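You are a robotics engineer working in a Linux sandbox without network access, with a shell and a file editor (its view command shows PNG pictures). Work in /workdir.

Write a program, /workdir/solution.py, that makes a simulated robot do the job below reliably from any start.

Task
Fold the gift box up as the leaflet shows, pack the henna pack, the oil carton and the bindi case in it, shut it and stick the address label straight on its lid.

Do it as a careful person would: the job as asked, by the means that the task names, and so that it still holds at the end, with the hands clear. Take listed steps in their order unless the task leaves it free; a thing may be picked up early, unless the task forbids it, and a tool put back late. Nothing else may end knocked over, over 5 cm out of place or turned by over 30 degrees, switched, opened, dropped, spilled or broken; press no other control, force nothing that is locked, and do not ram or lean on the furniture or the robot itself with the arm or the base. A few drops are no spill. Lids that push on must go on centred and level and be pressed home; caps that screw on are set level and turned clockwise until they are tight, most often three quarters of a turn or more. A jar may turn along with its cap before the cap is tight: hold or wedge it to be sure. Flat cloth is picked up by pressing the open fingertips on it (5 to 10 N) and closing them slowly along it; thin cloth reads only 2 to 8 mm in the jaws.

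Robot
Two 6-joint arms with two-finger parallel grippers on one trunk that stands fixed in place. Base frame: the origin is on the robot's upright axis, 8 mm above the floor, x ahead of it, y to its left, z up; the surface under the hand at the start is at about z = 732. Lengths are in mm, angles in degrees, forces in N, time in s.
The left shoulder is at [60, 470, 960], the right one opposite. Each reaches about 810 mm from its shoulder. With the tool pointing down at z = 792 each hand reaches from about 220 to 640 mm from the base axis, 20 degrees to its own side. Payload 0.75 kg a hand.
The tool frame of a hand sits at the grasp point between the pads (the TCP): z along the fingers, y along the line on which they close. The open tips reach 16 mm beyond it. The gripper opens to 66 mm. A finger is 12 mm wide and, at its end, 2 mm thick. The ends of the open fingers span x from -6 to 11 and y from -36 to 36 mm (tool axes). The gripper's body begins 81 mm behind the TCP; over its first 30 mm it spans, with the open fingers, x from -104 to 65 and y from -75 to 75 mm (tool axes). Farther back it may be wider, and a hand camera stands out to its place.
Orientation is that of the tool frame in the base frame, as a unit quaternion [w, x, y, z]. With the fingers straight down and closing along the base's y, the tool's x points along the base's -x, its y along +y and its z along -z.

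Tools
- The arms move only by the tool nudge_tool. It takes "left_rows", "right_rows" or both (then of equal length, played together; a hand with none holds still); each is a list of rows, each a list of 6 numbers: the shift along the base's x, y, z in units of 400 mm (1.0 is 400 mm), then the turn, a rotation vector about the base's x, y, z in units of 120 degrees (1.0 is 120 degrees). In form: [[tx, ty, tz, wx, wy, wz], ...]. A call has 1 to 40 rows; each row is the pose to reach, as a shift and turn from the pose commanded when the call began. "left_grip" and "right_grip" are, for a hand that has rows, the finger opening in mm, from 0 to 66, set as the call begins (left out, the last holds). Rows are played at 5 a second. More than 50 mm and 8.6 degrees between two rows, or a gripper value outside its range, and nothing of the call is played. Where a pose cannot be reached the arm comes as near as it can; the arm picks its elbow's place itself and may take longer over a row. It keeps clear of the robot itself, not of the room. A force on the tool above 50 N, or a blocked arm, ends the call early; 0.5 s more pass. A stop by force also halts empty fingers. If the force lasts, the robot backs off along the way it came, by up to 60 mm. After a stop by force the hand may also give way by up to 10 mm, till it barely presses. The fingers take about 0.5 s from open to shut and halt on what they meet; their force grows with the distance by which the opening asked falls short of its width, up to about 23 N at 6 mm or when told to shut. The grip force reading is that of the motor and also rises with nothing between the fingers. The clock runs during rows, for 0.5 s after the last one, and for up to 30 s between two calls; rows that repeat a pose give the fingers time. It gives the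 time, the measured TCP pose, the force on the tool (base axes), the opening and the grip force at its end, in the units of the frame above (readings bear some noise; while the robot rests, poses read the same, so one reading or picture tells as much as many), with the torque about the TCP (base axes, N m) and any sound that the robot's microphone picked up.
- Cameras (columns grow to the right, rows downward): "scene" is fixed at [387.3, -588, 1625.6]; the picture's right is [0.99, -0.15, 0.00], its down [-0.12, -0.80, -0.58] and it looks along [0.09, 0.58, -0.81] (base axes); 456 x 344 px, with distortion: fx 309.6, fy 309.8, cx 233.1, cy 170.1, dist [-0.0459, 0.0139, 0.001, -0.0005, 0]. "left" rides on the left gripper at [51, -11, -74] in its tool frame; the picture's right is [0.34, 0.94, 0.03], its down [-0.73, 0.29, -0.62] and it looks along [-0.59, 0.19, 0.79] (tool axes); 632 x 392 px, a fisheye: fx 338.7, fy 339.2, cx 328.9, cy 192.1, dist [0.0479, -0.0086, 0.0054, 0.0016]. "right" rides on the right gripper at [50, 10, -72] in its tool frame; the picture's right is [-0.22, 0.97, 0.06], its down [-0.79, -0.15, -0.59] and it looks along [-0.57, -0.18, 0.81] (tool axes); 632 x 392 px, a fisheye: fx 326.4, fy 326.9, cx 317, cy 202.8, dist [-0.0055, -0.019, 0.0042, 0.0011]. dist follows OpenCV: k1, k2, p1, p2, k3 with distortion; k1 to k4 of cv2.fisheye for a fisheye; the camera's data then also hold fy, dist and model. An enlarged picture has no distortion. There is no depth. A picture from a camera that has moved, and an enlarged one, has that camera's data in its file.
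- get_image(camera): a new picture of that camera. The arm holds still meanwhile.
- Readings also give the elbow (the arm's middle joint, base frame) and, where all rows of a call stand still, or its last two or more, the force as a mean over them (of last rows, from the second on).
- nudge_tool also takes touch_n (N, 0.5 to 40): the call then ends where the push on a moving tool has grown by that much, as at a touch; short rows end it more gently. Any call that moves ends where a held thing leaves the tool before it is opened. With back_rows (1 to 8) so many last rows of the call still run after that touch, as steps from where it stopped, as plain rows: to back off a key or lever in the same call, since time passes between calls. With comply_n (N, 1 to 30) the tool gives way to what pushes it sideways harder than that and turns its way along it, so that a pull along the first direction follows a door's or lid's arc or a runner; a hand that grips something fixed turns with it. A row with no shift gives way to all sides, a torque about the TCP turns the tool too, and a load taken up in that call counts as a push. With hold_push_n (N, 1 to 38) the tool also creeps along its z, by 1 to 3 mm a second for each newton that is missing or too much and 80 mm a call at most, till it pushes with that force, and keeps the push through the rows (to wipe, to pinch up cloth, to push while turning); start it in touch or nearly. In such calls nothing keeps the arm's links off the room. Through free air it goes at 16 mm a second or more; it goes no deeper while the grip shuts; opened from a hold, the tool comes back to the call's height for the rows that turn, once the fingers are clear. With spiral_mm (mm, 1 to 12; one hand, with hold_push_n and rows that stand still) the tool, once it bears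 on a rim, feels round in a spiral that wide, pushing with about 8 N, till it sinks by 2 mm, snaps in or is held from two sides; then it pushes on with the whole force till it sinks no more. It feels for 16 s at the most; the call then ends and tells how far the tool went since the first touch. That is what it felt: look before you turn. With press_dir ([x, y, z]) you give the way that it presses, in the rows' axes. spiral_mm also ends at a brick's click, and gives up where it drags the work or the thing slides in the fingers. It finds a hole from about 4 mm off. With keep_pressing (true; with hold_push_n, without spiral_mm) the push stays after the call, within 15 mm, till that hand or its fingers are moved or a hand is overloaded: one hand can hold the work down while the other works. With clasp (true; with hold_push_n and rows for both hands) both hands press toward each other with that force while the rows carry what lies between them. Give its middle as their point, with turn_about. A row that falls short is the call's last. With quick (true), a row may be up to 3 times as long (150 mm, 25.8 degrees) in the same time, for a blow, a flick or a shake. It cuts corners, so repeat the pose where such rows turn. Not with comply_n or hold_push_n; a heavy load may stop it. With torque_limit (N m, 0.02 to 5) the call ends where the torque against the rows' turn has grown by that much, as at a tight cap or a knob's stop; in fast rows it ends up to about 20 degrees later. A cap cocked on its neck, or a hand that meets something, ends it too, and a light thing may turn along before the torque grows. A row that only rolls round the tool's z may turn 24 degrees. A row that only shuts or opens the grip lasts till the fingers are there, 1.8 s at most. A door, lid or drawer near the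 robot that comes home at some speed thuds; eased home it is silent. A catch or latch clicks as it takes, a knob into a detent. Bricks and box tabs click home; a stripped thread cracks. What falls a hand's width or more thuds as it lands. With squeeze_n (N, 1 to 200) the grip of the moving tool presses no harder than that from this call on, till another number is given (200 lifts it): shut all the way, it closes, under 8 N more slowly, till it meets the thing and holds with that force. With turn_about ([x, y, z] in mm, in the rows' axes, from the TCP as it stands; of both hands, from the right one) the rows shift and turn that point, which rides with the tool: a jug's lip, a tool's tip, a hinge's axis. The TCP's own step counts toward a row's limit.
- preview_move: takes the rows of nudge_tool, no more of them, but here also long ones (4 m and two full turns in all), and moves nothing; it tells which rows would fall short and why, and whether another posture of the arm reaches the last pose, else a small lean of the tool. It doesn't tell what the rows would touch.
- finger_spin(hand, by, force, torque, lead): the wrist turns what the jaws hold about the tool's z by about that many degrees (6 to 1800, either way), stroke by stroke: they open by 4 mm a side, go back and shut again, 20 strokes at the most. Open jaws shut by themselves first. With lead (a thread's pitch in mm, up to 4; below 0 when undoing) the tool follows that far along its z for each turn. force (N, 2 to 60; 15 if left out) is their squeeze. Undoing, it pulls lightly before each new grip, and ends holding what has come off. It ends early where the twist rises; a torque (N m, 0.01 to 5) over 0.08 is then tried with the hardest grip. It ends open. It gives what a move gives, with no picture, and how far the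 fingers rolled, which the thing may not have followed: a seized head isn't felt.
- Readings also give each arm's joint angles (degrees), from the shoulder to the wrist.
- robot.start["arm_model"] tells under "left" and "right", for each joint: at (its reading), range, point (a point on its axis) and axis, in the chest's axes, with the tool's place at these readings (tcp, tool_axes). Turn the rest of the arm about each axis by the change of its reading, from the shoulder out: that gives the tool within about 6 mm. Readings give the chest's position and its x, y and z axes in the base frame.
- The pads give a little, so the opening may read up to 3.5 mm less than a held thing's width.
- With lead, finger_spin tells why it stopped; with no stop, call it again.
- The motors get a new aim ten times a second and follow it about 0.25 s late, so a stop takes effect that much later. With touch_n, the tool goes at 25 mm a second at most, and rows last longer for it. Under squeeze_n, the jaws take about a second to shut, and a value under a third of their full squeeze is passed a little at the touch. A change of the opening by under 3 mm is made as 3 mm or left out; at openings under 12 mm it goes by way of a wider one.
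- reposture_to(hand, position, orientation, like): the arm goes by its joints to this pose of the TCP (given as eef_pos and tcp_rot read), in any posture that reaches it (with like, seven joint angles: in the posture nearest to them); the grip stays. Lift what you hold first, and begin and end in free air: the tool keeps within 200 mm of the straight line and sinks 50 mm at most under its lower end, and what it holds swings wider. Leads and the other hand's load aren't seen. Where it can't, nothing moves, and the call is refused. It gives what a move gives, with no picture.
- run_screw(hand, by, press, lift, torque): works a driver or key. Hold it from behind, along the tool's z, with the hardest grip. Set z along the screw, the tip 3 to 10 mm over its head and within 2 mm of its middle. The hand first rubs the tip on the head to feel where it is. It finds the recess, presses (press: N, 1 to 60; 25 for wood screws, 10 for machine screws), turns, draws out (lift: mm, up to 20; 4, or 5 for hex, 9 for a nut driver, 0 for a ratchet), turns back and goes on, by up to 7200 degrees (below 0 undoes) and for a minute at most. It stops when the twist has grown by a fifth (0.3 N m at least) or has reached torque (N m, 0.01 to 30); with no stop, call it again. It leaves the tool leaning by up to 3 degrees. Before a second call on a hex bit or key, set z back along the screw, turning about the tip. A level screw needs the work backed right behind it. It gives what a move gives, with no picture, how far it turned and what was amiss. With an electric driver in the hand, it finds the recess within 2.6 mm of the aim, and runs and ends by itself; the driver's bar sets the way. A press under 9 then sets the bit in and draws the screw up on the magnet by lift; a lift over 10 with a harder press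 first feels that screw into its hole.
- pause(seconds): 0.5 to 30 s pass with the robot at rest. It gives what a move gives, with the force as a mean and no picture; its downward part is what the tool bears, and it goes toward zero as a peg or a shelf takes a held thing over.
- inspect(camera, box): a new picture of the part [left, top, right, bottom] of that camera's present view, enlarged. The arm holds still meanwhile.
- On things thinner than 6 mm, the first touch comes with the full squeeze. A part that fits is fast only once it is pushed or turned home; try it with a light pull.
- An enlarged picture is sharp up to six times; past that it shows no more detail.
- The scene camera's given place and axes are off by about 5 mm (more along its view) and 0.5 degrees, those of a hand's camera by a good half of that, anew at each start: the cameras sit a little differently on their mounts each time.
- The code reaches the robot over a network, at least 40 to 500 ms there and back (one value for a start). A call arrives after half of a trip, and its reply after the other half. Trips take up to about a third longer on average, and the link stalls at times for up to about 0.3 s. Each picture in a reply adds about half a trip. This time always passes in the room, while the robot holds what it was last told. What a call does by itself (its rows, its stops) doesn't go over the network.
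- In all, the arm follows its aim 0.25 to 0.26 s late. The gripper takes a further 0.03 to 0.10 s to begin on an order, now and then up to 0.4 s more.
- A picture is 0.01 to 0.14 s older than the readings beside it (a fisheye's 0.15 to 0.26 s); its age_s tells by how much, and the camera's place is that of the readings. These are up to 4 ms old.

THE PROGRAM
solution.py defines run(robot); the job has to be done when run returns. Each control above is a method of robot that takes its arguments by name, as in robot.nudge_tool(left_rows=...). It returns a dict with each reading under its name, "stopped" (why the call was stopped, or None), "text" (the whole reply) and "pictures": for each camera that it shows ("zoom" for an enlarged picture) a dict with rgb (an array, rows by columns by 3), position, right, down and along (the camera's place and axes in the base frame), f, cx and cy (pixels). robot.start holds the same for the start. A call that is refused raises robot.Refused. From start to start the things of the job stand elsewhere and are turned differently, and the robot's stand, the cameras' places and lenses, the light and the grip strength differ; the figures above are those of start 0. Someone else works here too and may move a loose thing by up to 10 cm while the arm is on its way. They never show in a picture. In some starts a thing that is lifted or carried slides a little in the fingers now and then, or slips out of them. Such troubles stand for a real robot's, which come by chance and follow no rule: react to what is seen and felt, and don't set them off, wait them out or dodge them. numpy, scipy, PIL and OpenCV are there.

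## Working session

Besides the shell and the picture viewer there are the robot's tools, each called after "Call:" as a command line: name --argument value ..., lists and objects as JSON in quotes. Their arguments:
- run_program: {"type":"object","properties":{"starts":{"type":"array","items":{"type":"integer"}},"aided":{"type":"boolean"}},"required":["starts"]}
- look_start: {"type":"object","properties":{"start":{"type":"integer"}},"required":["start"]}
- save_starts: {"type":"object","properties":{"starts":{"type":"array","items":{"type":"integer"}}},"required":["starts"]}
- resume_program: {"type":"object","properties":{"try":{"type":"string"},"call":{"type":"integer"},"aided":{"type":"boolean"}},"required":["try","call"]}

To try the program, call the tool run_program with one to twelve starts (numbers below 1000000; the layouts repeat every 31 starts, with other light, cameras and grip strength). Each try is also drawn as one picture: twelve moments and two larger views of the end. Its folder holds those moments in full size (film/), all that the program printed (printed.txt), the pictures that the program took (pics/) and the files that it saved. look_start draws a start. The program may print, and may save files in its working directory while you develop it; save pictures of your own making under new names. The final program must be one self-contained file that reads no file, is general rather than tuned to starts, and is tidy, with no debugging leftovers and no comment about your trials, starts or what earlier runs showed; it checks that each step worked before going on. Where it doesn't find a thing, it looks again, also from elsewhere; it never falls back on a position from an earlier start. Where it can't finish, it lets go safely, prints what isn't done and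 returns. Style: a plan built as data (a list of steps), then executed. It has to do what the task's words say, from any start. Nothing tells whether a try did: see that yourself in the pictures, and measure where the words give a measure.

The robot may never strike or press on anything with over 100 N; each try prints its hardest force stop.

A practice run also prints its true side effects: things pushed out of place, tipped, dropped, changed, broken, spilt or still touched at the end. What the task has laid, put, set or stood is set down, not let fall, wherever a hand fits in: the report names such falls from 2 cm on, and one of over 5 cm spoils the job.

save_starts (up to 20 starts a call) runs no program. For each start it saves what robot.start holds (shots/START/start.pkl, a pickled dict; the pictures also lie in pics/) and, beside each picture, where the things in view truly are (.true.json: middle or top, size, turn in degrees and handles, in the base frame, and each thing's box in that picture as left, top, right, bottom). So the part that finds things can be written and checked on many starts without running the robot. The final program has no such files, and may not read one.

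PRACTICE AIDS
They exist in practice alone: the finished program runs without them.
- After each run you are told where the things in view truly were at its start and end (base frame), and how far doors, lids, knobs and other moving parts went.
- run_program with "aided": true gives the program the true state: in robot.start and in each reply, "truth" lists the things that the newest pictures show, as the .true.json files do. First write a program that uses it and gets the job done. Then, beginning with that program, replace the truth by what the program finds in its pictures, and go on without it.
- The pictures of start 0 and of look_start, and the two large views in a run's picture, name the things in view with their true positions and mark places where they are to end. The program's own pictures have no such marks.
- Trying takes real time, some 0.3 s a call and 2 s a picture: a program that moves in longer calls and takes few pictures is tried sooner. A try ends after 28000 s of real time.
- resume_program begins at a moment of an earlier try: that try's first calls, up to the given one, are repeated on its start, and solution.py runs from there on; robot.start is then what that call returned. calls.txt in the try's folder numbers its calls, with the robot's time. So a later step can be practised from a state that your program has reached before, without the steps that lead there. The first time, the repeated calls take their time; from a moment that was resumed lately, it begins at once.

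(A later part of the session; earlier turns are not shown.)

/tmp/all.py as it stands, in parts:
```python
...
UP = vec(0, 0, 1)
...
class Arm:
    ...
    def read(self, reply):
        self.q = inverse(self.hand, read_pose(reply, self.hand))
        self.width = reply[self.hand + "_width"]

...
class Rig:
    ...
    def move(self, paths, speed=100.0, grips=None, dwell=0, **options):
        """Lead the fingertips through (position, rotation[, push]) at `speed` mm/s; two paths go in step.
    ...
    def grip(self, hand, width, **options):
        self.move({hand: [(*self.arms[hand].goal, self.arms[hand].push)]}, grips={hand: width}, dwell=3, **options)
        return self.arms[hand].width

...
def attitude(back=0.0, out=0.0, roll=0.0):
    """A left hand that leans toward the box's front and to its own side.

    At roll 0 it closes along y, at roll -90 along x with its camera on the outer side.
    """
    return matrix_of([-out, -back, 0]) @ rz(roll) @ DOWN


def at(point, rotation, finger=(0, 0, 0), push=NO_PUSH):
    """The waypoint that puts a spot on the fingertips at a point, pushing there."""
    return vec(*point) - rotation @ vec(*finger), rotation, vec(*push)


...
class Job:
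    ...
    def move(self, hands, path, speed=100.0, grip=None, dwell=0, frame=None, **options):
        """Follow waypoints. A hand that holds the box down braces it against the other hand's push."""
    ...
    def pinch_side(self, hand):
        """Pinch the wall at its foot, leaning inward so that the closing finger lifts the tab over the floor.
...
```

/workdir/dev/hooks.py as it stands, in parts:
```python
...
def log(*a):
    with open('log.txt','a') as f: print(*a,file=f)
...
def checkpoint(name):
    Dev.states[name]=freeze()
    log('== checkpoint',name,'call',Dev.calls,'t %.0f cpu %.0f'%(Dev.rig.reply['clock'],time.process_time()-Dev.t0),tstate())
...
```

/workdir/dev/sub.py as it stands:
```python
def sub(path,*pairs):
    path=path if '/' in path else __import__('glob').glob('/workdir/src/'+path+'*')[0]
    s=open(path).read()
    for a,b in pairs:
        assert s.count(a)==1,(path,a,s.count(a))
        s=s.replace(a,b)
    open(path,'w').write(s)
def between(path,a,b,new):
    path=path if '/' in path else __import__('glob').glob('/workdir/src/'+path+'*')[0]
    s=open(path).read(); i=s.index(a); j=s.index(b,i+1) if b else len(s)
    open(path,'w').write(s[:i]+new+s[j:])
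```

```bash
cd /workdir && cat src/60_pack.py src/65_label.py src/70_plan.py
```

```text
    # ------------------------------------------------------------ packing

    def way_in(self, slot, along, width=30):
        """Waypoints that bring a gift to its slot, tilted so that the hand clears the walls and the open lid."""
        x, y, roll, tilt, slide = slot
        r = (attitude(tilt, 0, roll) if roll == -90 else attitude(0, tilt, roll)) @ ry(along)
        low = vec(x, y, CARD + 4 + GRASP_HEIGHT + width / 2 * abs(sin(tilt)))
        return ([at(point, attitude(15, 0, roll) @ ry(along)) for point in ((-30, 185, 100), (-25, 60, 100))]
                + [at(low - distance * r[:, 2], r) for distance in (70, 35, 0)] + [at(low + (slide, 0, 0), r)])

    def best_grasp(self, gift, slot):
        """The most upright fingertip pose that takes a gift by its long sides, and its lean along the gift."""
        arm, obstacles, found = self.arms["left"], self.obstacles(), []
        leans = [along for along in ((0, -8, 8, -16, 16) if slot[2] == -90 else (0, 8, 16))
                 if all(arm.reaches(self.placed("left", waypoint)[:2]) for waypoint in self.way_in(slot, along))]
        for turn, along, across in itertools.product((0, 180), leans, (0, -6, 6, -12, 12, -18, 18)):
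            rotation = gift.pose[1] @ rz(turn) @ rx(across) @ ry(along) @ DOWN
            position = gift.pose[0] + (GRASP_HEIGHT - gift.size[2] / 2 + abs(sin(across)) * gift.size[1] / 2) * UP
            way = [(position + z * UP, rotation) for z in (0, 40, 80)]
            if all(arm.reaches(pose, 2) for pose in way):
                cramped = max(0, 10 - min(clearance(pose, obstacles) for pose in way))
                found.append((abs(along) + 2 * abs(across) + 3 * cramped + abs(arm.joints_for(way[0])[5] + 60) / 40, way[0], along))
        if not found:
            raise Failed(f"the {gift.name} is out of reach")
        return min(found, key=lambda entry: entry[0])[1:]

    def approach(self, name, slot):
        """Bring the open fingers over a gift; if it is no longer under them, find it anew."""
        gift = self.find(name)
        for _ in range(3):
            (position, rotation), along = self.best_grasp(gift, slot)
            self.travel("left", (position, rotation), 90)
            self.rig.move({"left": [(position + 40 * UP, rotation)]}, 120, dwell=1)
            seen, (share,) = fit_block([self.rig.look("left")], gift, (3, 3, 0.01, 0.01, 0.01, 3, 0.01, 0.01, 0.01))
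            log('  hover', seen.pose[0] - gift.pose[0], share)  # DEV
            if share > 0.3 and np.linalg.norm(seen.pose[0] - gift.pose[0]) < 5:
                break
            before, gift = gift, self.find(name)
            if np.linalg.norm(before.pose[0] - gift.pose[0]) < 4:
                self.travel("left", (position, rotation), 90)
                break
        return gift, (position, rotation), along

    def holds(self, gift):
        return gift.size[1] - 7 < self.arms["left"].width < gift.size[1] + 13

    def pack(self, name, slot):
        self.rest("right")
        gift, (position, rotation), along = self.approach(name, slot)
        above = position + 80 * UP, rotation
        self.rig.move({"left": [(position + 30 * UP, rotation)]}, 100, {"left": min(66, gift.size[1] + 21)}, 1)
        self.rig.move({"left": [(position, rotation)]}, 50, dwell=1)
        self.rig.move({"left": [(position, rotation)]}, grips={"left": 0}, dwell=6, squeeze_n=GENTLE_GRIP)
        if not self.holds(gift):
            raise Failed(f"the fingers missed the {name}")
        try:
            self.rig.move({"left": [above]})
            self.put(gift, slot, along)
        except Failed:
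            if self.holds(gift) and name in self.things:
                self.travel("left", above, 90)
                self.rig.move({"left": [above, (position + 2 * UP, rotation)]}, 60)
            raise

    def put(self, gift, slot, along):
        width = self.arms["left"].width + 1
        way = self.way_in(slot, along, width)
        self.travel("left", self.placed("left", way[0]), 90)
        for path, speed in ((way[1:4], 100), (way[4:], 40)):
            self.move("left", path, speed, dwell=1)
            if not self.holds(gift):
                raise Failed(f"the {gift.name} slipped out of the fingers")
        self.rig.grip("left", np.hypot(width, gift.size[2]) + 2.5, squeeze_n=200)
        del self.things[gift.name]
        self.move("left", way[3:4], 40)
        self.move("left", way[2::-1], 140)

    def packed(self, name):
        """Whether a gift's colour shows on the box's floor."""
        size = USUAL_SIZES[name]
        floor = apply(self.box, list(itertools.product(range(-48, 49, 2), range(-80, 81, 2), (CARD + size[2],))))
        for view in itertools.islice(self.look_round("left", self.box[0], 270), 3):
            area = 4 * np.sum(sample(shade(view, name), view.project(floor)) > 0.28)
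            log('  packed', name, area / size[0] / size[1])  # DEV
            if area > 0.3 * size[0] * size[1]:
                return True
        return False

    # ------------------------------------------------------------ shutting

    def lid_crease(self, point, flat, lid=None):
        pose = panel_poses(self.angles if lid is None else dict(self.angles, lid=lid))["lid"]
        return Hinge(apply(pose, vec(*point, CARD / 2)), pose[1] @ vec(*flat, 0), pose[1] @ UP), pose[1] @ ry(90)

    def twist(self, starts, hinge, r, radius, angle, push=NO_PUSH):
        """Take a free panel, which stands at its start angle, in each hand; then bend them over in turn."""
        axis, rest = np.cross(hinge.flat, hinge.square), 0.47 * angle

        def spot(a, back=0.0, push=NO_PUSH):
            return at(hinge.behind(a, radius, 0), matrix_of(a * axis) @ r, (2, 0, back - 6), push)

        for hand, start in starts.items():
            self.move(hand, [spot(start, 50)], 140, grip=40)
            self.move(hand, [spot(start)], 80)
            self.rig.grip(hand, 0)
        for hand, start in starts.items():
            self.move(hand, [spot(a, push=push) for a in sweep(start, angle)], 60)
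            self.wait(5)
            self.move(hand, [spot(a, push=push) for a in sweep(angle, rest)[1:]] + [spot(rest)], 80)
        self.move(tuple(starts), [spot(rest)], grip=20, dwell=1)
        self.move(tuple(starts), [spot(rest, 50)], 80)

    def wedge(self, hands, hinge, r, radius, first, last, corner):
        """Fold a bent panel on with one fingertip, and close the other finger on the panel beyond the crease."""
        def spot(a, width, back=0.0):
            return at(hinge.behind(a, radius), r, (corner, -width / 2, back))

        width = radius + 7
        self.move(hands, [spot(first, width, 32)], 140, grip=width)
        self.move(hands, [spot(first, width, 8)] + [spot(a, width) for a in sweep(first, 115)], 50)
        for a in sweep(115, last, 18)[1:]:
            width = radius * sin(a) + CARD
            self.move(hands, [spot(a, width)], 50, grip=width)
        return spot(last, width)

    def bend_wings(self):
        hinge, lid = self.lid_crease((174, 77), (0, 1))
        self.move(HANDS, [at((20, 150, 180), attitude(0, 21, -90))], 150)
        self.twist({hand: self.angles[hand + " wing"] for hand in HANDS}, hinge, lid @ attitude(0, 21, -90), 28, 106)
        self.move(HANDS, [at((30, 160, 170), attitude(0, 25, -90))], 150)

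    def crease_wings(self):
        hinge, lid = self.lid_crease((168, 77), (0, 1))
        self.move(HANDS, [at((30, 160, 170), attitude(0, 25, -90))], 150)
        position, r, _ = self.wedge(HANDS, hinge, lid @ attitude(0, 68, -90), 29, 56, 152, -5)
        self.wait(10)
        self.move(HANDS, [at(position + (-6, 8, 0), r)], 50, grip=50)
        self.move(HANDS, [at(position + (-10, 60, 15), r)], 80)

    def bend_flap(self):
        hand, (hinge, lid) = self.near, self.lid_crease((202.6, 63), (1, 0))
        self.move(hand, [at((0, 160, 190), attitude(0, 45, 20))], 150)
        self.twist({hand: self.angles["flap"]}, hinge, lid @ attitude(0, 66, 90), 27, 98, -7 * UP)
        self.move(hand, [at((0, 160, 190), attitude(0, 45, 20))], 150)

    def shut_lid(self):
        """Swing the lid down with its flap pinched under it; the other hand takes over and presses it home."""
        hand, helper = self.near, OTHER[self.near]
        hinge, lid = self.lid_crease((202.6, 35), (1, 0))
        self.move(hand, [at((20, 130, 215), attitude(0, 25, -90))], 150)
        held = self.wedge(hand, hinge, lid @ attitude(-15, 14, -90), 27, 55, 145, 2)
        path = []
        for a in sweep(self.angles["lid"], 71):
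            swing = compose(panel_poses(dict(self.angles, lid=a))["lid"], invert(panel_poses(self.angles)["lid"]))
            path.append((*compose(swing, held[:2]), swing[1] @ (2 * hinge.square - 6 * hinge.flat)))
        self.move(hand, path, 60)
        r = attitude(-7, 40, -90)

        def on_lid(a, above=0.0, force=0.0):
            return at(apply(panel_poses(dict(self.angles, lid=a))["lid"], vec(180, 35, -above)), r, (10, 0, 0), -force * UP)

        self.move(helper, [at(on_lid(71, 40)[0] + (0, 60, 0), r), on_lid(71, 12)], 140, grip=0)
        self.move(helper, [on_lid(71, 0, 2)], 40)
        position, rotation, _ = path[-1]
        self.move(hand, [at(position, rotation, (0, 0, 8)), at(position, rotation, (0, 0, 27))], 50, grip=28)
        self.move(hand, [at((-60, 150, 140), attitude(5, 5, -90))], 150)
        self.move(helper, [on_lid(a, 0, 3) for a in sweep(76, 90, 5)], 40)
        for force in (8, 14, 22):
            self.move(helper, [on_lid(90, 0, force)], 40, dwell=1)
            log('  lid press', self.where(helper) - on_lid(90)[0])  # DEV
            if (self.where(helper) - on_lid(90)[0])[2] < -1:
                break
        self.move(helper, [on_lid(90), on_lid(90, 60)], 60)

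    def is_shut(self):
        self.angles["flap"] = 90
        return self.stands({"lid": 91}, 5)

    # ------------------------------------------------------------ the label

    def peel_label(self):
        """Hook the label's free end upward with one fingertip, pinch it and peel it off the feeder."""
        self.rest(HANDS)
        edge, hinge = compose(self.find(LABEL).pose, (vec(-15, 0, 0), np.eye(3))), Hinge((0, 0, 0), (-1, 0, 0))

        def spot(point, width):
            return at(point, r, (2, -width / 2, -10))

        for lean in (15, 12, 9, 6):
            r = attitude(lean, 0, -90)
            if all(self.is_free("right", self.placed("right", spot((-32, 0, z), 66), edge)[:2]) for z in (0, 40)):
                break
        self.travel("right", self.placed("right", spot((-32, 0, 40), 66), edge), 105)
        self.move("right", [spot((-32, 0, 1), 66)], 60, dwell=1, frame=edge)
        self.move("right", [spot(hinge.behind(a, 23 - a / 40, 0), 66) for a in sweep(0, 58)], 25, dwell=1, frame=edge)
        for width, dwell in ((44, 0), (22, 0), (0, 4)):
            self.move("right", [spot(hinge.behind(58, 21.5, 0), width)], 55, width, dwell, edge)
        self.move("right", [spot(point, 0) for point in ((0, 0, 45), (15, 0, 75), (25, 0, 110))], 30, frame=edge)

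    def holds_label(self):
        """Hold the label aslant over the lid, and see with the other hand's camera how it sits in the fingers."""
        self.things.pop(LABEL, None)
        over = self.placed("right", at((0, 0, LID_HEIGHT + 58), attitude(42, 0, -90)))
        self.travel("right", over, 150)
        self.rig.move({"right": [over]}, dwell=1)
        guess = Block(LABEL, (apply(self.arms["right"].tip, (2, 0, 22.6)), self.box[1] @ ry(48)), USUAL_SIZES[LABEL])
        views = []
        for point, r in (((45, 105, 140), attitude(-12, 25, -105)), ((90, 85, 150), attitude(-12, 18, -130))):
            self.move("left", [at(point, r)], 150, grip=66, dwell=1)
            views.append(self.rig.look("left"))
        self.stand_by("left")
        label, shares = fit_block(views, guess, (5, 5, 2, 2, 5, 8, 0.01, 0.01, 0.01), (30, 20, 12, 8, 5, 4))
        log('  in hand', shares, apply(invert(guess.pose), label.pose[0]), turn_of(guess.pose[1].T @ label.pose[1]))  # DEV
        if shares.min() > 0.4:
            self.things[LABEL] = label
        return LABEL in self.things

    def stick_label(self):
        """Set the label's far end on the lid, lay it down, pin that end, let go and press the rest on."""
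        hinge, (centre, axes) = Hinge((LID_MIDDLE + 39, 0, LID_HEIGHT), (-1, 0, 0)), self.things[LABEL].pose
        pinch, r = self.unplaced("right", self.arms["right"].tip, (centre, axes))
        r = ry(48) @ rz(atan2(r[1, 2], r[0, 2])) @ ry(-48) @ attitude(42, 0, -90)
        path = [hinge.behind(a, 39 - pinch[0] - (48 - a) / 20, 0) + (0, pinch[1], 0) for a in sweep(48, 8)]
        self.move("right", [at(point, r) for point in [path[0] + 8 * UP] + path], 30)
        pressing, edge = attitude(-10, 55, -90), (10, 0, 0)

        def press(x, above=0.0, force=0.0):
            return at((LID_MIDDLE + x, 0, LID_HEIGHT + above), pressing, edge, -force * UP)

        self.move("left", [at((25, 120, 130), pressing, edge), press(27, 10)], 140, grip=0)
        self.move("left", [press(27), press(27, 0, 7)], 30, dwell=2)
        self.move("right", [at(path[-1], r, (0, -5, 0))], 30, grip=10, dwell=2)
        self.move("right", [at(path[-1] + shift, r, (0, -5, 0)) for shift in ((-20, 0, 6), (-25, 20, 40))], 35)
        self.stand_by("right")
        for x in sweep(32, -32, 13):
            self.move("left", [press(x, 12), press(x), press(x, 0, 6), press(x, 0, 6), press(x), press(x, 12)], 40)

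    def label_sits(self):
        """Whether the label is seen to lie straight in the middle of the lid."""
        self.survey({"lid": 91})
        self.rest("right")
        views = list(itertools.islice(self.look_round("left", apply(self.box, (LID_MIDDLE, 0, LID_HEIGHT)), 210), 2))
        guess = search_block(views, LABEL, USUAL_SIZES[LABEL], self.box[0][2] + LID_HEIGHT, self.box[0], 60)
        label, shares = fit_block(views, guess, (8, 8, 2, 2, 3, 8, 0.01, 0.01, 0.01))
        position, _ = pose = compose(invert(self.box), label.pose)
        log('  label', shares, position, yaw_of(pose))  # DEV
        return shares.min() > 0.5 and np.hypot(position[0] - LID_MIDDLE, position[1]) < 15 and abs(wrap(yaw_of(pose), 180)) < 8


# ---------------------------------------------------------------- the plan

Step = collections.namedtuple("Step", "title action check tries", defaults=(3,))


def make_plan(job):
    def find(name):
        return Step(f"find the {name}", lambda: job.find(name), lambda: name in job.things, 2)

    def place(title, needs):
        return Step(f"make room to {title}", lambda: job.make_room(needs), lambda: not job.better_place(needs), 6)

    def fold(title, action, angle, slack, *panels):
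        return Step(title, action, lambda: job.stands(dict.fromkeys(panels, angle), slack))

    def ears(side):
        return fold(f"fold in the {side} ears", lambda: job.fold_ears(side), 96, 16, f"{side} back ear", f"{side} front ear")

    def pack(name, *slot):
        return Step(f"pack the {name}", lambda: job.pack(name, slot), lambda: job.packed(name), 4)

    return [
        Step("find the flat box", job.calibrate, lambda: job.box is not None),
        find(BOARD),
        find(LABEL),
        place("fold", FOR_FOLDING),
        fold("raise the front wall", job.raise_front, 40, 20, "front"),
        fold("crease the front wall", job.crease_front, 84, 16, "front"),
        fold("raise the back wall", job.raise_back, 62, 22, "back"),
        fold("crease the back wall", job.crease_back, 84, 16, "back"),
        ears("left"),
        ears("right"),
        fold("square the front and back walls", job.square_walls, 87, 10, "front", "back"),
        fold("raise the right side wall", lambda: job.raise_side("right"), 48, 20, "right outer"),
        Step("roll in the right side wall", job.roll_right_side, lambda: job.side_locked("right")),
        place("fold the left side wall", FOR_LEFT_WALL),
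        fold("raise the left side wall", lambda: job.raise_side("left"), 48, 20, "left outer"),
        Step("roll in the left side wall", job.roll_left_side, lambda: job.side_locked("left")),
        place("pack", FOR_PACKING),
        pack(HENNA, 29, 0, -90, 28, 0),
        pack(OIL, -2, -34, -90, 11, 0),
        pack(BINDI, -19, 38, -180, -7, 6),
        place("shut the lid", FOR_SHUTTING),
        fold("bend the lid's wings", job.bend_wings, 60, 17, "left wing", "right wing"),
        fold("crease the lid's wings", job.crease_wings, 90, 16, "left wing", "right wing"),
        fold("bend the tuck flap", job.bend_flap, 52, 18, "flap"),
        Step("shut the lid", job.shut_lid, job.is_shut, 1),
        Step("peel the label off its feeder", job.peel_label, job.holds_label),
        Step("stick the label on the lid", job.stick_label, job.label_sits, 1),
    ]


def carry_out(job, step):
    for _ in range(step.tries):
        try:
            step.action()
        except Failed as trouble:
            print(f"Trouble at '{step.title}': {trouble}.")
            log('TROUBLE', traceback.format_exc())  # DEV
            job.draw_back()
        if step.check():
            return
        log('CHECK FAILED', step.title)  # DEV
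    raise Failed("its check failed")


def run(robot):
    job = Job(Rig(robot))
    plan = make_plan(job)
    try:
        while plan:
            carry_out(job, plan[0])
            plan.pop(0)
        print("The box is folded, packed, shut and labelled.")
    except (Failed, robot.Refused) as trouble:
        print(f"Could not {plan[0].title}: {trouble}. Not done: {'; '.join(step.title for step in plan)}.")
        with contextlib.suppress(Failed, robot.Refused):
            job.draw_back()
    if job.box:
        with contextlib.suppress(Failed, robot.Refused):
            job.rest(HANDS)
```

```bash
cd /workdir && cat dev/full.py build.py S V L; ls dev runs | head -150
```

```text
FIRST,STOP=None,99
def tbox(): return true_box(Dev.truth,Dev.fresh,Dev.truth['gift box']['centre'][2]-1.5)
_survey=Job.survey
def _s(job,expected):
    q=Dev.quiet; Dev.quiet=True
    try: _survey(job,expected)
    finally:
        Dev.quiet=q
        if 'gift box' in Dev.truth:
            b,A=tbox(); b=compose(job.G,b)
            log('  seen',job.box[0][:2].round(),'%.1f'%yaw_of(job.box),'err',(job.box[0]-b[0])[:2].round(1),'%.1f'%(yaw_of(job.box)-yaw_of(b)),' '.join('%s %.0f/%.0f'%(SHORT[TNAME[k]],v,A.get(k,-99)) for k,v in job.angles.items() if k in TNAME and (k in expected or abs(v-A.get(k,v))>4)))
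        else: log('  seen',job.box[0][:2].round(),'%.1f'%yaw_of(job.box),' '.join('%s %.0f'%(SHORT[TNAME[k]],v) for k,v in job.angles.items() if k in expected or k in('front','back','lid')))
Job.survey=_s
_find=Job.find
def _f(job,name):
    q=Dev.quiet; Dev.quiet=True
    try: b=_find(job,name)
    finally: Dev.quiet=q
    if name in Dev.truth:
        t=true_block(name); p=compose(job.G,t.pose); log('  found',name,'err',apply(invert(p),b.pose[0]).round(1),'%.1f'%wrap(yaw_of(b.pose)-yaw_of(p),180),(b.size-t.size).round(1))
    return b
Job.find=_f
def experiment(job):
    plan=make_plan(job); Dev.quiet=not hasattr(job,'step')
    for i in range(getattr(job,'step',0) if FIRST is None else FIRST,min(STOP,len(plan))):
        job.step=i; checkpoint('s%d'%i); log('####',i,plan[i].title)
        try: carry_out(job,plan[i])
        except Failed as e:
            log('FAILED',i,traceback.format_exc()); print('FAILED',i,e)
            if job.box: snap('failed')
            return
        if i==0:
            Dev.quiet=False
            if Dev.truth: job.G=compose(job.box,invert(tbox()[0]))
    job.step=i+1; checkpoint('s%d'%(i+1)); snap('end'); job.rest(HANDS); print('OK')
import sys,glob,base64,zlib,re,pickle
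src=''.join(open(f).read() for f in sorted(glob.glob('/workdir/src/*.py')))
if sys.argv[1]=='final':
    out='\n'.join(l for l in src.split('\n') if not l.endswith('# DEV'))
else:
    st=[]
    for run,cp in zip(sys.argv[2::2],sys.argv[3::2]):
        d=sorted(glob.glob('/workdir/runs/'+run+'*'))[0]; raw=pickle.load(open(f'{d}/states.pkl','rb'))[cp]
        st.append(base64.b64encode(zlib.compress(raw)).decode())
        print('resume',d.split('/')[-1],'call',pickle.loads(raw)['calls'])
    out=src+open('/workdir/dev/model.py').read()+open('/workdir/dev/hooks.py').read()+open('/workdir/dev/survey.py').read()+'\nSTATE=%r\n'%st+open('/workdir/dev/'+sys.argv[1]+'.py').read()
compile(out,'solution.py','exec'); open('/workdir/solution.py','w').write(out)
#!/bin/bash
# summary of a batch: ./S 056 [pattern]
cd /workdir; for d in $(ls -dv runs/${1}*); do echo "== ${d#runs/} $(grep '^== check' $d/log.txt | tail -1 | cut -d' ' -f3-9)"; grep -E "${2:-^(CHECK|FAILED|Failed|.*Error|solution.Failed|__main__.Failed)}" $d/log.txt | cut -c1-${3:-170}; done; date +%H:%M
#!/bin/bash
# verbose log of steps a..b of a run: ./V 067_start4 11 12
cd /workdir; D=$(ls -d runs/${1}* | tail -1); awk -v a=$2 -v b=${3:-$2} '/^####/{s=$2} s>=a&&s<=b' $D/log.txt | grep -v "^  File\|^    \|  survey\|^$" | sed "s/\['stops so far[^']*'\]//" | cut -c1-${4:-190}
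#!/bin/bash
# show log of the latest (or given) run and montage its snaps
cd /workdir; D=$(ls -d runs/${1}* | tail -1); echo $D; date +%H:%M
grep -v '^  File\|^    ' $D/log.txt | tail -${2:-60} | cut -c1-${3:-260}
ls $D/s[0-9]*.png >/dev/null 2>&1 && python3 mont.py pics/m.png ${COLS:-4} ${W:-440} 0 $(ls $D/s[0-9]*.png | tail -${N:-16})
dev:
base0.py
base1.py
blank.py
cal.pkl
cam.py
dry.py
dryfull.py
dryslide.py
e1.py
e2.py
e3.py
e4.py
e5.py
e6.py
e60.py
e61.py
e62.py
e63.py
e7.py
full.py
hooks.py
kin.py
label_lay.py
lib.py
model.py
stats.py
steps.pkl
sub.py
survey.py
t1.py
t10.py
t11.py
t12.py
t13.py
t14.py
t15.py
t16.py
t17.py
t18.py
t19.py
t2.py
t20.py
t21.py
t22.py
t23.py
t24.py
t25.py
t26.py
t27.py
t28.py
t29.py
t3.py
t4.py
t40.py
t41.py
t5.py
t6.py
t7.py
t8.py
t9.py

runs:
002_start0
003_start0
004_start2
005_start1
005_start8
006_start1
007_start1
008_start1
009_start1
010_start1
011_start1
012_start1
013_start1
014_start1
015_start1
016_start1
017_start1
018_start1
019_start1
020_start1
021_start1
022_start1
023_start1
024_start1
025_start1
026_start1
027_start1
028_start1
029_start1
030_start1
031_start1
032_start1
033_start1
034_start1
035_start1
036_start1
037_start1
038_start1
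039_start1
040_start1
041_start1
042_start1
043_start1
044_start1
045_start1
046_start1
047_start1
048_start1
049_start1
050_start1
051_start1
052_start1
053_start1
054_start1
055_start0
055_start11
055_start13
055_start14
055_start15
055_start16
055_start17
055_start19
055_start2
055_start4
055_start6
055_start9
056_start0
056_start14
056_start2
056_start4
056_start6
056_start9
057_start0
058_start6
059_start9
060_start9
061_start0
061_start14
061_start2
061_start4
061_start6
061_start9
062_start9
063_start9
064_start0
065_start9
066_start0
```

```bash
cd /workdir && ./V 069 12 12 220 | head -70; cat dev/hooks.py | head -120
```

```text
#### 12 roll in the right side wall
#244 L [-0 58 69] e[-0.9 -0 0.6] F[-4 3 3] w40 |  
#245 L [2 56 67] e[0.3 0.2 0.3] F[-5 3 2] w62 |  
#246 L [2 55 55] e[-0.2 -0.7 3.4] F[-1 2 24] w61 | box[378,-86,733] F=81 B=79 Lbe=91 
#247 R [-3 -195 61] e[-0.7 -0.2 -0.8] F[1 0 2] w0 |  
#248 R [-3 -125 97] e[0.3 -0.4 -0.8] F[-3 -4 1] w0 | Ro=71 Rt=2 Ri=2 
#249 R [-2 -122 94] e[0 -0.6 -0.3] F[-2 -5 2] w52 | Ro=84 Rt=4 Ri=3 
#250 L [2 54 53] e[0 -1 3.4] F[-6 6 23] w50 | F=88 B=85 Lfe=100 Lbe=94 
#251 L [2 54 53] e[-0 -1 2.1] F[-5 4 23] w40 | F=92 B=91 Ro=85 
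#252 R [-2 -76 34] e[0.3 0.1 -1.4] F[1 2 3] w52 | Ro=89 Rt=75 Ri=49 
#253 R [-3 -70 35] e[0.5 -0.9 -0.8] F[-2 -5 3] w42 | Ro=85 Rt=81 Ri=44 
#254 R [-3 -73 26] e[-0.2 1.3 -0 ] F[-2 -3 2] w36 | Rbe=90 Ro=90 Rt=91 Ri=45 
#255 R [-3 -73 11] e[-0.6 1.1 0.4] F[-2 -3 4] w36 | Rt=98 Ri=51 
#256 R [-3 -76 10] e[-0.3 1.1 0.6] F[-3 -4 2] w29 | box[378,-86,732] Lfe=101 Lbe=95 Lo=1 Rfe=94 Ri=60 
#257 R [-3 -85 12] e[-0.1 0.7 -0.4] F[3 6 -3] w9 | box[378,-86,733] B=92 Rfe=90 Rt=68 Ri=112 
#258 R [-3 -85 12] e[0.2 0.3 -3.2] F[5 7 25] w9 | Rt=70 Ri=110 
#259 R [-3 -85 12] e[0.2 0.2 -3.2] F[4 7 24] w9 |  
#260 R [-3 -85 12] e[0.2 0.2 -3.3] F[5 6 24] w9 | Rt=71 
#261 R [-3 -85 12] e[0.2 0.2 -3.3] F[5 8 25] w9 | Ri=109 
#262 R [-3 -85 12] e[0.1 0.2 -3.3] F[5 7 25] w9 |  
#263 R [-3 -85 8] e[-0.4 0.4 0.5] F[-2 -2 -1] w9 | box[378,-87,733] Ri=110 
#264 R [-3 -85 8] e[1 1.2 1.6] F[-2 -1 -1] w30 | Lo=1 Rbe=89 Ro=89 Rt=69 Ri=98 
#265 R [-3 -85 66] e[0.4 -0.5 -0.5] F[-0 -0 -3] w30 | Rfe=89 Ro=52 Rt=53 Ri=64 
#266 R [-0 -83 66] e[0.1 -0.5 -0.2] F[3 4 -2] w0 |  
#267 R [-0 -83 57] e[-1.2 -4.7 -2.1] F[-2 -2 13] w0 | Ro=50 Rt=55 Ri=66 
#268 R [-0 -83 57] e[-1 -4.8 -2.2] F[1 -1 18] w0 |  
#269 R [-0 -83 57] e[-0.7 -5.1 -2.3] F[0 -0 24] w0 | Rbe=88 
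#270 R [-0 -83 75] e[0.1 -0.6 -1.2] F[-1 -1 -3] w0 | Rt=53 Ri=64 
  seen [382. -93.] -8.5 err [-1.6 -0.4] -0.2 Lw 0/-8 Rfe 97/89 Rbe 93/88 Ro 50/50 Rt 62/53 Ri 56/64
CHECK FAILED roll in the right side wall
#281 L [-0 58 69] e[-0.6 -0.6 0.3] F[-5 3 2] w40 | F=82 B=80 lid=3 Lfe=97 Lbe=90 
#282 L [2 56 67] e[-0.1 -0.1 -1.1] F[-5 2 2] w62 |  
#283 L [2 55 55] e[-1.3 0.7 2.9] F[-1 2 22] w61 | B=82 Lbe=91 
#284 L [2 54 53] e[1.2 -0 3.5] F[-7 6 23] w51 | box[379,-89,733] F=89 B=86 lid=4 
#285 L [2 54 53] e[0.6 0.3 1.6] F[-3 3 22] w41 | box[379,-89,732] F=93 B=93 Lfe=96 Lbe=90 Lo=1 
#286 R [2 -114 48] e[-1.3 -0.1 -1.7] F[1 1 3] w66 | Rt=54 Ri=65 
#287 R [2 -58 58] e[1.3 -5.2 -1.5] F[-5 -10 4] w66 | box[380,-89,733] Rbe=89 Ro=86 Rt=48 Ri=64 
#288 R [-3 -70 35] e[-0.9 0 -1.1] F[-2 -4 3] w42 | box[382,-84,733] y-9 Lfe=102 Lbe=97 Rfe=92 Rbe=90 Ro=90 Rt=59 Ri=70 
#289 R [-3 -73 26] e[-1.1 0.8 -0.2] F[-2 -3 3] w36 | Rt=64 Ri=81 
#290 R [-3 -73 11] e[-1.3 0.3 -0.6] F[-2 -4 2] w36 | F=92 Rt=68 Ri=88 
#291 R [-3 -76 10] e[-1.6 3.1 0.9] F[-2 -3 1] w30 | Rt=69 Ri=91 
#292 R [-3 -85 12] e[-1.4 4 0.9] F[4 7 0] w9 | box[382,-85,733] B=92 Lfe=101 Rfe=90 Rt=68 Ri=112 
#293 R [-3 -85 13] e[-1.4 3.2 -2.5] F[5 9 25] w9 | box[381,-85,733] Lbe=96 Rt=70 Ri=110 
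#294 R [-3 -85 13] e[-1.4 3.1 -2.6] F[5 9 24] w9 |  
#295 R [-3 -85 13] e[-1.4 3.1 -2.6] F[5 10 25] w9 |  
#296 R [-3 -85 13] e[-1.4 3.1 -2.7] F[5 10 23] w9 | Rt=71 
#297 R [-3 -85 13] e[-1.5 3.1 -2.7] F[5 10 25] w9 | Ri=109 
#298 R [-4 -82 10] e[-1.2 0.3 0.1] F[-0 -2 -0] w9 | Rt=70 Ri=110 
#299 R [-4 -82 10] e[-1.1 0.8 -0 ] F[-1 -0 -2] w30 | Rbe=89 Ro=89 Rt=69 Ri=98 
#300 R [-3 -85 66] e[-0.1 -1 -0.2] F[-1 -1 -3] w30 | Rfe=89 Ro=88 Ri=87 
#301 R [-0 -83 66] e[-0.4 -0.6 -0.8] F[2 5 -2] w0 | Ri=86 
#302 R [-0 -83 57] e[-0.9 -3.1 -1 ] F[-2 -1 13] w0 | Rt=72 Ri=81 
#303 R [-0 -83 57] e[-0.7 -2.8 -1.2] F[0 -0 21] w0 | Ro=89 Rt=75 Ri=76 
#304 R [-0 -83 57] e[-0.6 -2.9 -1.2] F[0 -0 25] w0 |  
#305 R [-0 -83 75] e[0.6 -1.5 0.5] F[-1 -0 -3] w0 | Ro=88 Rt=74 
  seen [384. -91.] -9.2 err [-1.4 -0.3] 0.0 Lw 0/-8 Rfe 97/89 Ro 52/52 Rt 54/53 Ri 65/65
CHECK FAILED roll in the right side wall
#316 L [-0 58 69] e[-1.5 1.3 -0 ] F[-5 3 3] w40 | F=82 B=80 Lfe=97 Lbe=90 Ro=52 Rt=53 Ri=65 
#317 L [2 56 67] e[0.8 0.6 -0 ] F[-4 3 3] w62 |  
#318 L [2 55 55] e[0.5 1 3.1] F[3 1 22] w61 | box[382,-86,733] B=82 Lbe=91 
#319 L [2 54 53] e[1.9 1.1 3.5] F[-5 6 24] w51 | box[382,-87,733] F=89 B=87 
#320 L [2 54 53] e[1.9 0.6 1.9] F[-5 5 22] w41 | box[382,-87,732] F=93 B=93 Lfe=96 Lbe=90 Lo=2 Lw=-9 
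#321 R [2 -114 48] e[-0.7 0.3 0.8] F[1 0 2] w66 |  
#322 R [2 -58 58] e[0.8 -5 -1.5] F[-4 -11 4] w66 | box[382,-87,733] Lw=-8 Ro=86 Rt=48 Ri=66 
#323 R [-3 -70 35] e[0 -1.4 -0.1] F[-2 -4 2] w42 | box[384,-83,733] y-10 Lfe=98 Lbe=95 Rfe=91 Rbe=90 Ro=90 Rt=58 Ri=69 
#324 R [-3 -73 26] e[-0.6 -0.2 0.6] F[-2 -4 3] w36 | Rbe=89 Ro=89 Rt=63 Ri=81 
#325 R [-3 -73 11] e[-1 -0.3 0.5] F[-2 -4 2] w36 | F=92 Ro=88 Rt=68 Ri=88 
#326 R [-3 -76 10] e[-1.3 2.1 1.8] F[-2 -4 1] w30 | Rfe=90 Rt=69 Ri=91 
#327 R [-3 -85 12] e[-1.9 2.5 -0.1] F[2 5 0] w9 | box[384,-84,733] B=92 Lfe=97 Rbe=90 Ro=90 Rt=68 Ri=112 
#328 R [-3 -85 12] e[-1.5 2.1 -2.9] F[5 9 26] w9 | Rt=70 Ri=110 

# ======== DEV HOOKS
import pickle, base64, zlib, traceback, time
np.set_printoptions(suppress=True, precision=2, linewidth=220)
class Dev:
    states={}; calls=0; rec=[]; truth={}; views=[]; rig=None; job=None; npic=0; t0=time.process_time(); quiet=False; fresh=set()
def log(*a):
    with open('log.txt','a') as f: print(*a,file=f)
class Spy:
    def __init__(s,robot): s.r=robot; s.start=robot.start; s.Refused=robot.Refused; s.note(robot.start)
    def note(s,o):
        Dev.fresh={t['name'] for t in o.get('truth') or []}
        for t in o.get('truth') or []: Dev.truth[t['name']]=t
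    def __getattr__(s,n):
        def f(**kw):
            o=getattr(s.r,n)(**kw); Dev.calls+=1; s.note(o)
            return o
        return f
SHORT={'front wall':'F','back wall':'B','lid':'lid','tuck flap':'flap'}
for _h in HANDS:
    for _k,_v in {'front ear':'fe','back ear':'be','outer wall':'o','wall top':'t','inner wall':'i','lid wing':'w'}.items(): SHORT[_h+' '+_k]=_h[0].upper()+_v
def tstate():
    T=Dev.truth
    if 'gift box' not in T: return ''
    b=T['gift box']
    return 'box%s y%.0f t%s '%([int(v) for v in b['centre']],b['yaw']+90,b.get('tilt'))+' '.join('%s=%.0f%s'%(v,T['gift box '+k]['now'],'' if 'gift box '+k in Dev.fresh else '?') for k,v in SHORT.items() if 'gift box '+k in T and abs(T['gift box '+k]['now'])>=1)
def tchange():
    s=tstate().replace(', ',',').replace('?','').split(); old=getattr(Dev,'last',[]); Dev.last=s
    return ' '.join(x for x in s if x not in old)
_play=Rig.play
def play(self,call):
    try: return _play(self,call)
    finally:
        o=self.reply; s='#%d'%Dev.calls
        Dev.rec.append(dict(call=Dev.calls,o={k:v for k,v in o.items() if k!='pictures'},arms={h:dict(q=a.q,aim=a.aim,cmd=a.command,heading=a.heading,sag=a.sag,friction=a.friction,tip=a.tip,goal=a.goal) for h,a in self.arms.items()},hands=[h for h in HANDS if h+'_rows' in call],box=getattr(Dev.job,'box',None)))
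        Dev.states[str(Dev.calls)]=freeze()
        box=getattr(Dev.job,'box',None)
        for h in HANDS:
            if h+'_rows' in call:
                a=self.arms[h]; fr=invert(box) if box is not None else (np.zeros(3),np.eye(3))
                g=apply(fr,a.goal[0]); s+=' %s %s e%s F%s w%.0f'%(h[0].upper(),g.round(0),(apply(fr,a.tip[0])-g).round(1),(fr[1]@o[h+'_contact_force']).round(0),a.width)
        _L,_R=self.arms['left'],self.arms['right']; _g=hand_gap(_L.tip,_L.width,_R.tip,_R.width)
        if _g[0]<8: s+=' GAP %.0f %s'%_g
        notes=[l for l in o['text'].split('\n') if not l.startswith(('clock','left_','right_','chest','left joints','right joints'))]
        import re
        if not Dev.quiet or notes: log(re.sub(r' +',' ',s).replace('. ',' ').replace('.]',']').replace('[ ','['),'|',tchange(),[n[:70] for n in notes] or '')
Rig.play=play
_look=Rig.look
def look(self,c,*a,**k):
    v=_look(self,c,*a,**k)
    Dev.views.append(dict(cam=c,call=Dev.calls,lens=v.lens,png=cv2.imencode('.png',v.rgb)[1],pose=v.pose,truth=dict(Dev.truth),fresh=set(Dev.fresh),tips={h:self.arms[h].tip for h in HANDS},widths={h:self.arms[h].width for h in HANDS},box=getattr(Dev.job,'box',None),angles=dict(getattr(Dev.job,'angles',{}))))
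    return v
Rig.look=look
def snap(name,centre=(40,0,30),w=170,cams=('scene',)):
    rig=Dev.rig
    for cam in cams:
        if cam=='scene':
            v=View(Dev.scene,camera_pose(Dev.scene)); c=apply(Dev.job.box,centre); u=v.project(c); r=w*v.lens['f']/np.linalg.norm(c-v.pose[0])
            bx=np.clip(np.r_[u-[r,.75*r],u+[r,.75*r]],0,[455,343,455,343])
            rgb=rig.robot.inspect(camera='scene',box=[int(x) for x in bx])['pictures']['zoom']['rgb']
        else: rgb=rig.look(cam).rgb[::-1,::-1]
        Dev.npic+=1; cv2.imwrite('s%02d_%s_%s.png'%(Dev.npic,name,cam[0]),np.asarray(rgb,np.uint8)[...,::-1])
    log('  snap',Dev.npic,name,tstate())
def freeze():
    rig=Dev.rig
    return pickle.dumps(dict(rig={k:({a:b for a,b in v.items() if a not in('pictures','truth')} if k=='reply' else v) for k,v in rig.__dict__.items() if k not in('arms','robot')},arms={h:a.__dict__ for h,a in rig.arms.items()},job={k:({n:(b.name,b.pose,b.size) for n,b in v.items()} if k=='things' else v) for k,v in Dev.job.__dict__.items() if k not in('rig','arms','views')},calls=Dev.calls,truth=Dev.truth,scene=Dev.scene))
def checkpoint(name):
    Dev.states[name]=freeze()
    log('== checkpoint',name,'call',Dev.calls,'t %.0f cpu %.0f'%(Dev.rig.reply['clock'],time.process_time()-Dev.t0),tstate())
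def run(robot):
    spy=Spy(robot)
    if STATE:
        st=min((pickle.loads(zlib.decompress(base64.b64decode(x))) for x in STATE),key=lambda st:sum(np.linalg.norm(vec(*st['rig']['reply'][h+'_eef_pos'])-robot.start[h+'_eef_pos']) for h in HANDS))
        rig=Rig.__new__(Rig); rig.__dict__.update(st['rig']); rig.robot=spy; rig.arms={}
        for h in HANDS: rig.arms[h]=Arm.__new__(Arm); rig.arms[h].__dict__.update(st['arms'][h])
        job=Job(rig); job.__dict__.update(st['job']); job.things={n:Block(*b) for n,b in job.things.items()}; Dev.calls=st['calls']; Dev.truth=dict(st['truth'],**Dev.truth); Dev.scene=st['scene']
    else:
        rig=Rig(spy); job=Job(rig); Dev.scene=dict(robot.start['pictures']['scene'],rgb=np.zeros((1,1,3)))
    Dev.rig,Dev.job=rig,job
    try: experiment(job)
    except Exception: log(traceback.format_exc()); print(traceback.format_exc()[-50:])
    pickle.dump(Dev.views,open('views.pkl','wb'))
    pickle.dump(Dev.states,open('states.pkl','wb'))
    pickle.dump(Dev.rec,open('rec.pkl','wb'))
    log('END',tstate())
def draw(*a,**k): pass

def relocate(job):
    job.box,job.angles=true_box(Dev.truth,Dev.fresh,job.box[0][2]); log('  relocate',job.box[0],'%.1f'%yaw_of(job.box))
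```

```bash
cd /workdir && for r in 049 059 060; do echo "=== $r"; grep -v '^  File\|^    ' runs/${r}*/log.txt | tail -42 | cut -c1-230; done
```

```text
=== 049
#234 L [-3 73 11] e[1.6 0.4 2.2] F[-2 5 4] w34 | box[381,-38,745] y0 t0 F=89 B=89 lid=1 Lfe=92 Lbe=90 Lo=90 Lt=99 Li=51 Lw=-1 Rfe=89 Rbe=89 Ro=90 Rt=93 Ri=86 Rw=-10 
#235 L [-3 76 10] e[1 -0.7 2.2] F[-3 6 3] w28 | box[381,-39,745] Li=59 
#236 L [-3 85 11] e[0.5 0.6 1.6] F[3 -5 -2] w19 | box[379,-34,745] Lfe=89 Lbe=89 Lo=89 Lt=78 Li=91 
#237 L [-3 78 10] e[-0 0.7 0.9] F[-4 6 2] w26 | box[380,-38,745] Lt=73 Li=100 
#238 L [-3 85 11] e[-0.5 -1.2 0.6] F[4 -6 -3] w9 | box[379,-40,745] t1 Lfe=90 Lbe=90 Lo=90 Lt=70 Li=110 
#239 L [-3 85 11] e[-0.6 0.2 0.1] F[4 -7 -3] w9 | box[378,-38,746] 
#240 L [-3 85 6] e[-0.9 0.4 -1.6] F[1 -2 27] w9 | box[378,-38,745] t0 Lt=86 Li=95 ['heard: click']
#241 L [-4 85 4] e[0 -0 0.3] F[-1 0 -1] w9 | Lt=87 Li=94 
#242 L [-4 85 4] e[0.2 -0.8 0.2] F[-2 0 -2] w30 | box[378,-39,745] y-1 Lbe=89 Lt=86 Li=93 
#243 L [-3 85 66] e[0.1 0.1 0.4] F[-1 0 -3] w30 | lid=2 
#244 L [-3 85 75] e[0.1 0.4 -0.5] F[-0 -0 -3] w30 |  
#245 L [-15 175 125] e[0.2 -0.7 1.2] F[4 -4 -1] w30 |  
#246 L [-15 175 125] e[-0 -0.8 1 ] F[3 -4 -1] w30 |  
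#247 L [-5 161 123] e[0.6 0.3 -1.3] F[-2 2 1] w30 |  
#249 L [-118 19 156] e[-0.5 0.6 -0.4] F[-0 8 -0] w30 |  
#251 L [-15 175 125] e[0.7 0.6 0.6] F[0 -1 1] w30 |  
  relocate [378.33 -38.67 744.69] -0.4
#252 R [-15 -175 125] e[0 0.2 0.4] F[4 3 -1] w36 |  
#253 R [-23 -170 111] e[-2 -0.7 -2.9] F[0 -0 1] w36 |  
#255 R [-135 -7 142] e[-0.3 -0.6 -1.9] F[-1 -6 0] w36 |  
#257 R [-15 -175 125] e[-0.8 -0.7 -3.2] F[-4 -1 1] w36 |  
  relocate [378.33 -38.67 744.69] -0.4
== checkpoint sides call 257 t 624 cpu 0 box[378, -39, 745] y-1 t0 F=89? B=89? lid=2 Lfe=90? Lbe=89? Lo=90 Lt=86 Li=93 Lw=-1 Rfe=89? Rbe=89? Ro=90 Rt=93 Ri=86 Rw=-10
  snap 1 done box[378, -39, 745] y-1 t0 F=89? B=89? lid=2 Lfe=90? Lbe=89? Lo=90 Lt=86 Li=93 Lw=-1 Rfe=89 Rbe=89? Ro=90 Rt=93 Ri=86 Rw=-10
=== 059
#248 R [-3 -85 14] e[2.3 -0.9 0.4] F[3 7 31] w9 | box[383,42,750] y-7 t0 F=92 B=92 Lfe=101 Lbe=88 Lo=1 Lt=1 Lw=-2 Rfe=90 Rbe=90 Ro=90 Rt=70 Ri=110 Rw=-10 
  squeeze 14 12.7
#249 R [-3 -85 14] e[2.3 -0.9 0.3] F[3 8 30] w9 |  
  squeeze 9 12.9
#250 R [-3 -85 14] e[2.3 -0.9 0.3] F[4 6 29] w9 |  
  squeeze 6 13.3
#251 R [-3 -85 14] e[2.3 -0.9 0.3] F[3 7 28] w9 |  
  squeeze 4 12.6
#252 R [-1 -86 15] e[-0.2 -0.1 0.4] F[1 2 0] w9 |  
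#253 R [-1 -86 15] e[0.2 1.7 0.2] F[0 3 -2] w30 | Rbe=89 Ro=89 Rt=66 Ri=99 
#254 R [-3 -85 66] e[1.3 0.1 2.7] F[0 -1 -2] w30 | Rfe=89 Ro=83 Rt=55 Ri=73 
END box[383, 42, 750] y-7 t0 F=92? B=92? Lfe=101 Lbe=88 Lo=1 Lt=1? Lw=-2 Rfe=89 Rbe=89 Ro=83 Rt=55 Ri=73 Rw=-10
=== 060
#248 R [-3 -85 14] e[2.1 -1 0.5] F[2 3 26] w9 | box[383,42,750] y-7 t0 F=92 B=92 Lfe=101 Lbe=88 Lo=1 Lt=1 Lw=-2 Rfe=90 Rbe=90 Ro=90 Rt=69 Ri=111 Rw=-10 
   14 -7 squeeze 14 12.6
#249 R [-3 -85 14] e[2.1 -2.5 -0.2] F[-2 -7 24] w13 | Rt=70 Ri=110 
   14 -12 squeeze 14 13.7
#250 R [-3 -85 14] e[2.1 -3.4 -0.9] F[1 -1 23] w16 | Rt=77 Ri=103 
   14 -16 squeeze 14 14.3
#251 R [-3 -85 14] e[0.2 -1.1 -3.6] F[5 11 14] w9 |  
   6 -7 squeeze 14 11.9
#252 R [-3 -85 14] e[0.1 -1.1 -5.3] F[6 9 10] w9 | Rt=78 Ri=102 
   20 -7 squeeze 14 12.0
#253 R [-3 -85 14] e[-0.1 -1 -6.1] F[-0 -0 19] w10 | Rt=79 Ri=101 
   14 -7 squeeze 8 8.8
#254 R [-3 -85 14] e[-0.5 -1.2 -8 ] F[4 6 17] w10 | Rt=80 ['heard: click']
   14 -7 squeeze 5 6.0
#255 R [-3 -86 6] e[-0.1 0.2 0.1] F[2 6 -1] w10 |  
#256 R [-3 -86 6] e[0.7 2.1 1 ] F[3 6 -3] w30 | F=91 Ri=99 
#257 R [-3 -85 66] e[1.3 -0.1 2.1] F[1 -1 -2] w30 |  
END box[383, 42, 750] y-7 t0 F=91? B=92 Lfe=101 Lbe=88 Lo=1 Lt=1? Lw=-2 Rfe=90? Rbe=90 Ro=90 Rt=80 Ri=99 Rw=-10
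```

```bash
cd /workdir && cat dev/sub.py
python3 - <<'E'
exec(open('/workdir/dev/sub.py').read())
between('56','    def pinch_side(self, hand):',None,'''    def pinch_side(self, hand):
        """Pinch the wall at its foot, leaning inward so that the closing finger lifts the tab over the floor.

        Then rock the hand inward from new grips, which draws the inner wall down till its tab clicks.
        """
        def pinch(lean, push=0.0):
            return at((-3, 85, 12), attitude(14, lean, -180), push=-push * UP)

        self.move(hand, [at((-3, 90.5, 11), attitude(14, 0, -180), (0, -18, 0), -2 * UP)], 25)
        heard = ""
        for lean, width in ((-6, 30), (-8, 26), (-10, 26)):
            self.move(hand, [at((-3, 91, 11.5), attitude(14, lean, -180), (0, -width / 2, 0))], 25, grip=width, dwell=1)
            heard += self.move(hand, [pinch(lean)], 25, grip=0, dwell=5)
            if self.arms[hand].width < 10.5:
                break
        for lean in (2, 5, 5, 5):
            if "click" in heard:
                break
            self.move(hand, [pinch(-6)], 60)
            self.rig.grip(hand, 14)
            self.move(hand, [pinch(lean)], 60, dwell=1)
            self.rig.grip(hand, 0)
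            heard += self.move(hand, [pinch(lean, 10), pinch(-10, 20)], 30, dwell=2)
        self.move(hand, [pinch(-6)], 60)
        self.rig.grip(hand, 30)
        self.move(hand, [at((-3, 85, 66), attitude(14, -4, -180))], 80)
        if "click" in heard:
            self.clicked.add(hand)
''')
E
cat > dev/e64.py <<'E'
def experiment(job):
    job.pinch_side('right'); checkpoint('done'); log(job.clicked)
E
./V 056_start9 12 12 | head -16; python3 build.py e64 069 254
```

```text
def sub(path,*pairs):
    path=path if '/' in path else __import__('glob').glob('/workdir/src/'+path+'*')[0]
    s=open(path).read()
    for a,b in pairs:
        assert s.count(a)==1,(path,a,s.count(a))
        s=s.replace(a,b)
    open(path,'w').write(s)
def between(path,a,b,new):
    path=path if '/' in path else __import__('glob').glob('/workdir/src/'+path+'*')[0]
    s=open(path).read(); i=s.index(a); j=s.index(b,i+1) if b else len(s)
    open(path,'w').write(s[:i]+new+s[j:])
#### 12 roll in the right side wall
#233 L [-0 58 69] e[-1 0.4 -0.7] F[-4 2 3] w40 | box[383,43,750] B=80 Ro=39 
#234 L [2 56 67] e[-0.2 0.5 -0.6] F[-4 2 3] w62 |  
#235 L [2 55 55] e[1 0.8 5.2] F[-1 2 24] w60 | F=83 B=82 Lfe=101 
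#236 R [-3 -195 61] e[-1.5 0.2 -0.7] F[-0 0 2] w0 |  
#237 R [-3 -125 97] e[-0.8 -2.3 -2.7] F[-2 -6 -0] w0 | Ro=58 Rt=22 Ri=5 
#238 R [-2 -122 94] e[-1.4 -0.5 -1.1] F[-2 -5 2] w52 | Ro=70 Rt=29 Ri=8 
#239 L [2 54 53] e[2.2 1.1 5.5] F[-8 5 24] w51 | box[383,42,750] B=86 Lbe=86 
#240 L [2 54 53] e[1.5 0.9 4 ] F[-4 7 24] w41 | B=92 Lfe=100 Lo=2 Lw=-2 
#241 R [-2 -76 34] e[-0.8 4.3 2.3] F[1 4 3] w53 | Lbe=88 Rbe=89 Ro=88 Rt=72 Ri=42 
#242 R [-3 -70 35] e[-0.4 -2 -1.5] F[-3 -6 5] w42 | Lfe=101 Rt=74 Ri=51 
#243 R [-3 -73 26] e[-0.6 -3.9 0.4] F[-1 -1 0] w36 | F=91 Rfe=94 Ro=87 Rt=77 Ri=64 ['stopped in row 2 (right hand): the held thing left the tool; the comma']
#244 L [2 54 53] e[1.2 -0.1 4.6] F[4 -2 21] w40 R [-3 -73 26] e[-0.8 -1 1.2] F[-4 -6 3] w36 | Rt=78 Ri=60 
#245 R [-3 -73 11] e[1.5 -0.9 5.1] F[-3 -10 7] w36 | F=92 Ro=88 Rt=79 Ri=69 
#246 R [-3 -76 10] e[2 -1.9 4.2] F[-4 -10 3] w29 | Rfe=91 Rt=77 Ri=81 
#247 R [-3 -85 12] e[2 -0.8 3.8] F[3 3 1] w9 | Lo=1 Rfe=90 Rbe=90 Ro=90 Rt=69 Ri=111 
resume 069_start4 call 254
```

```bash
cd /workdir && python3 build.py e64 069 254 056_start9 244
```

```text
resume 069_start4 call 254
resume 056_start9 call 244
```

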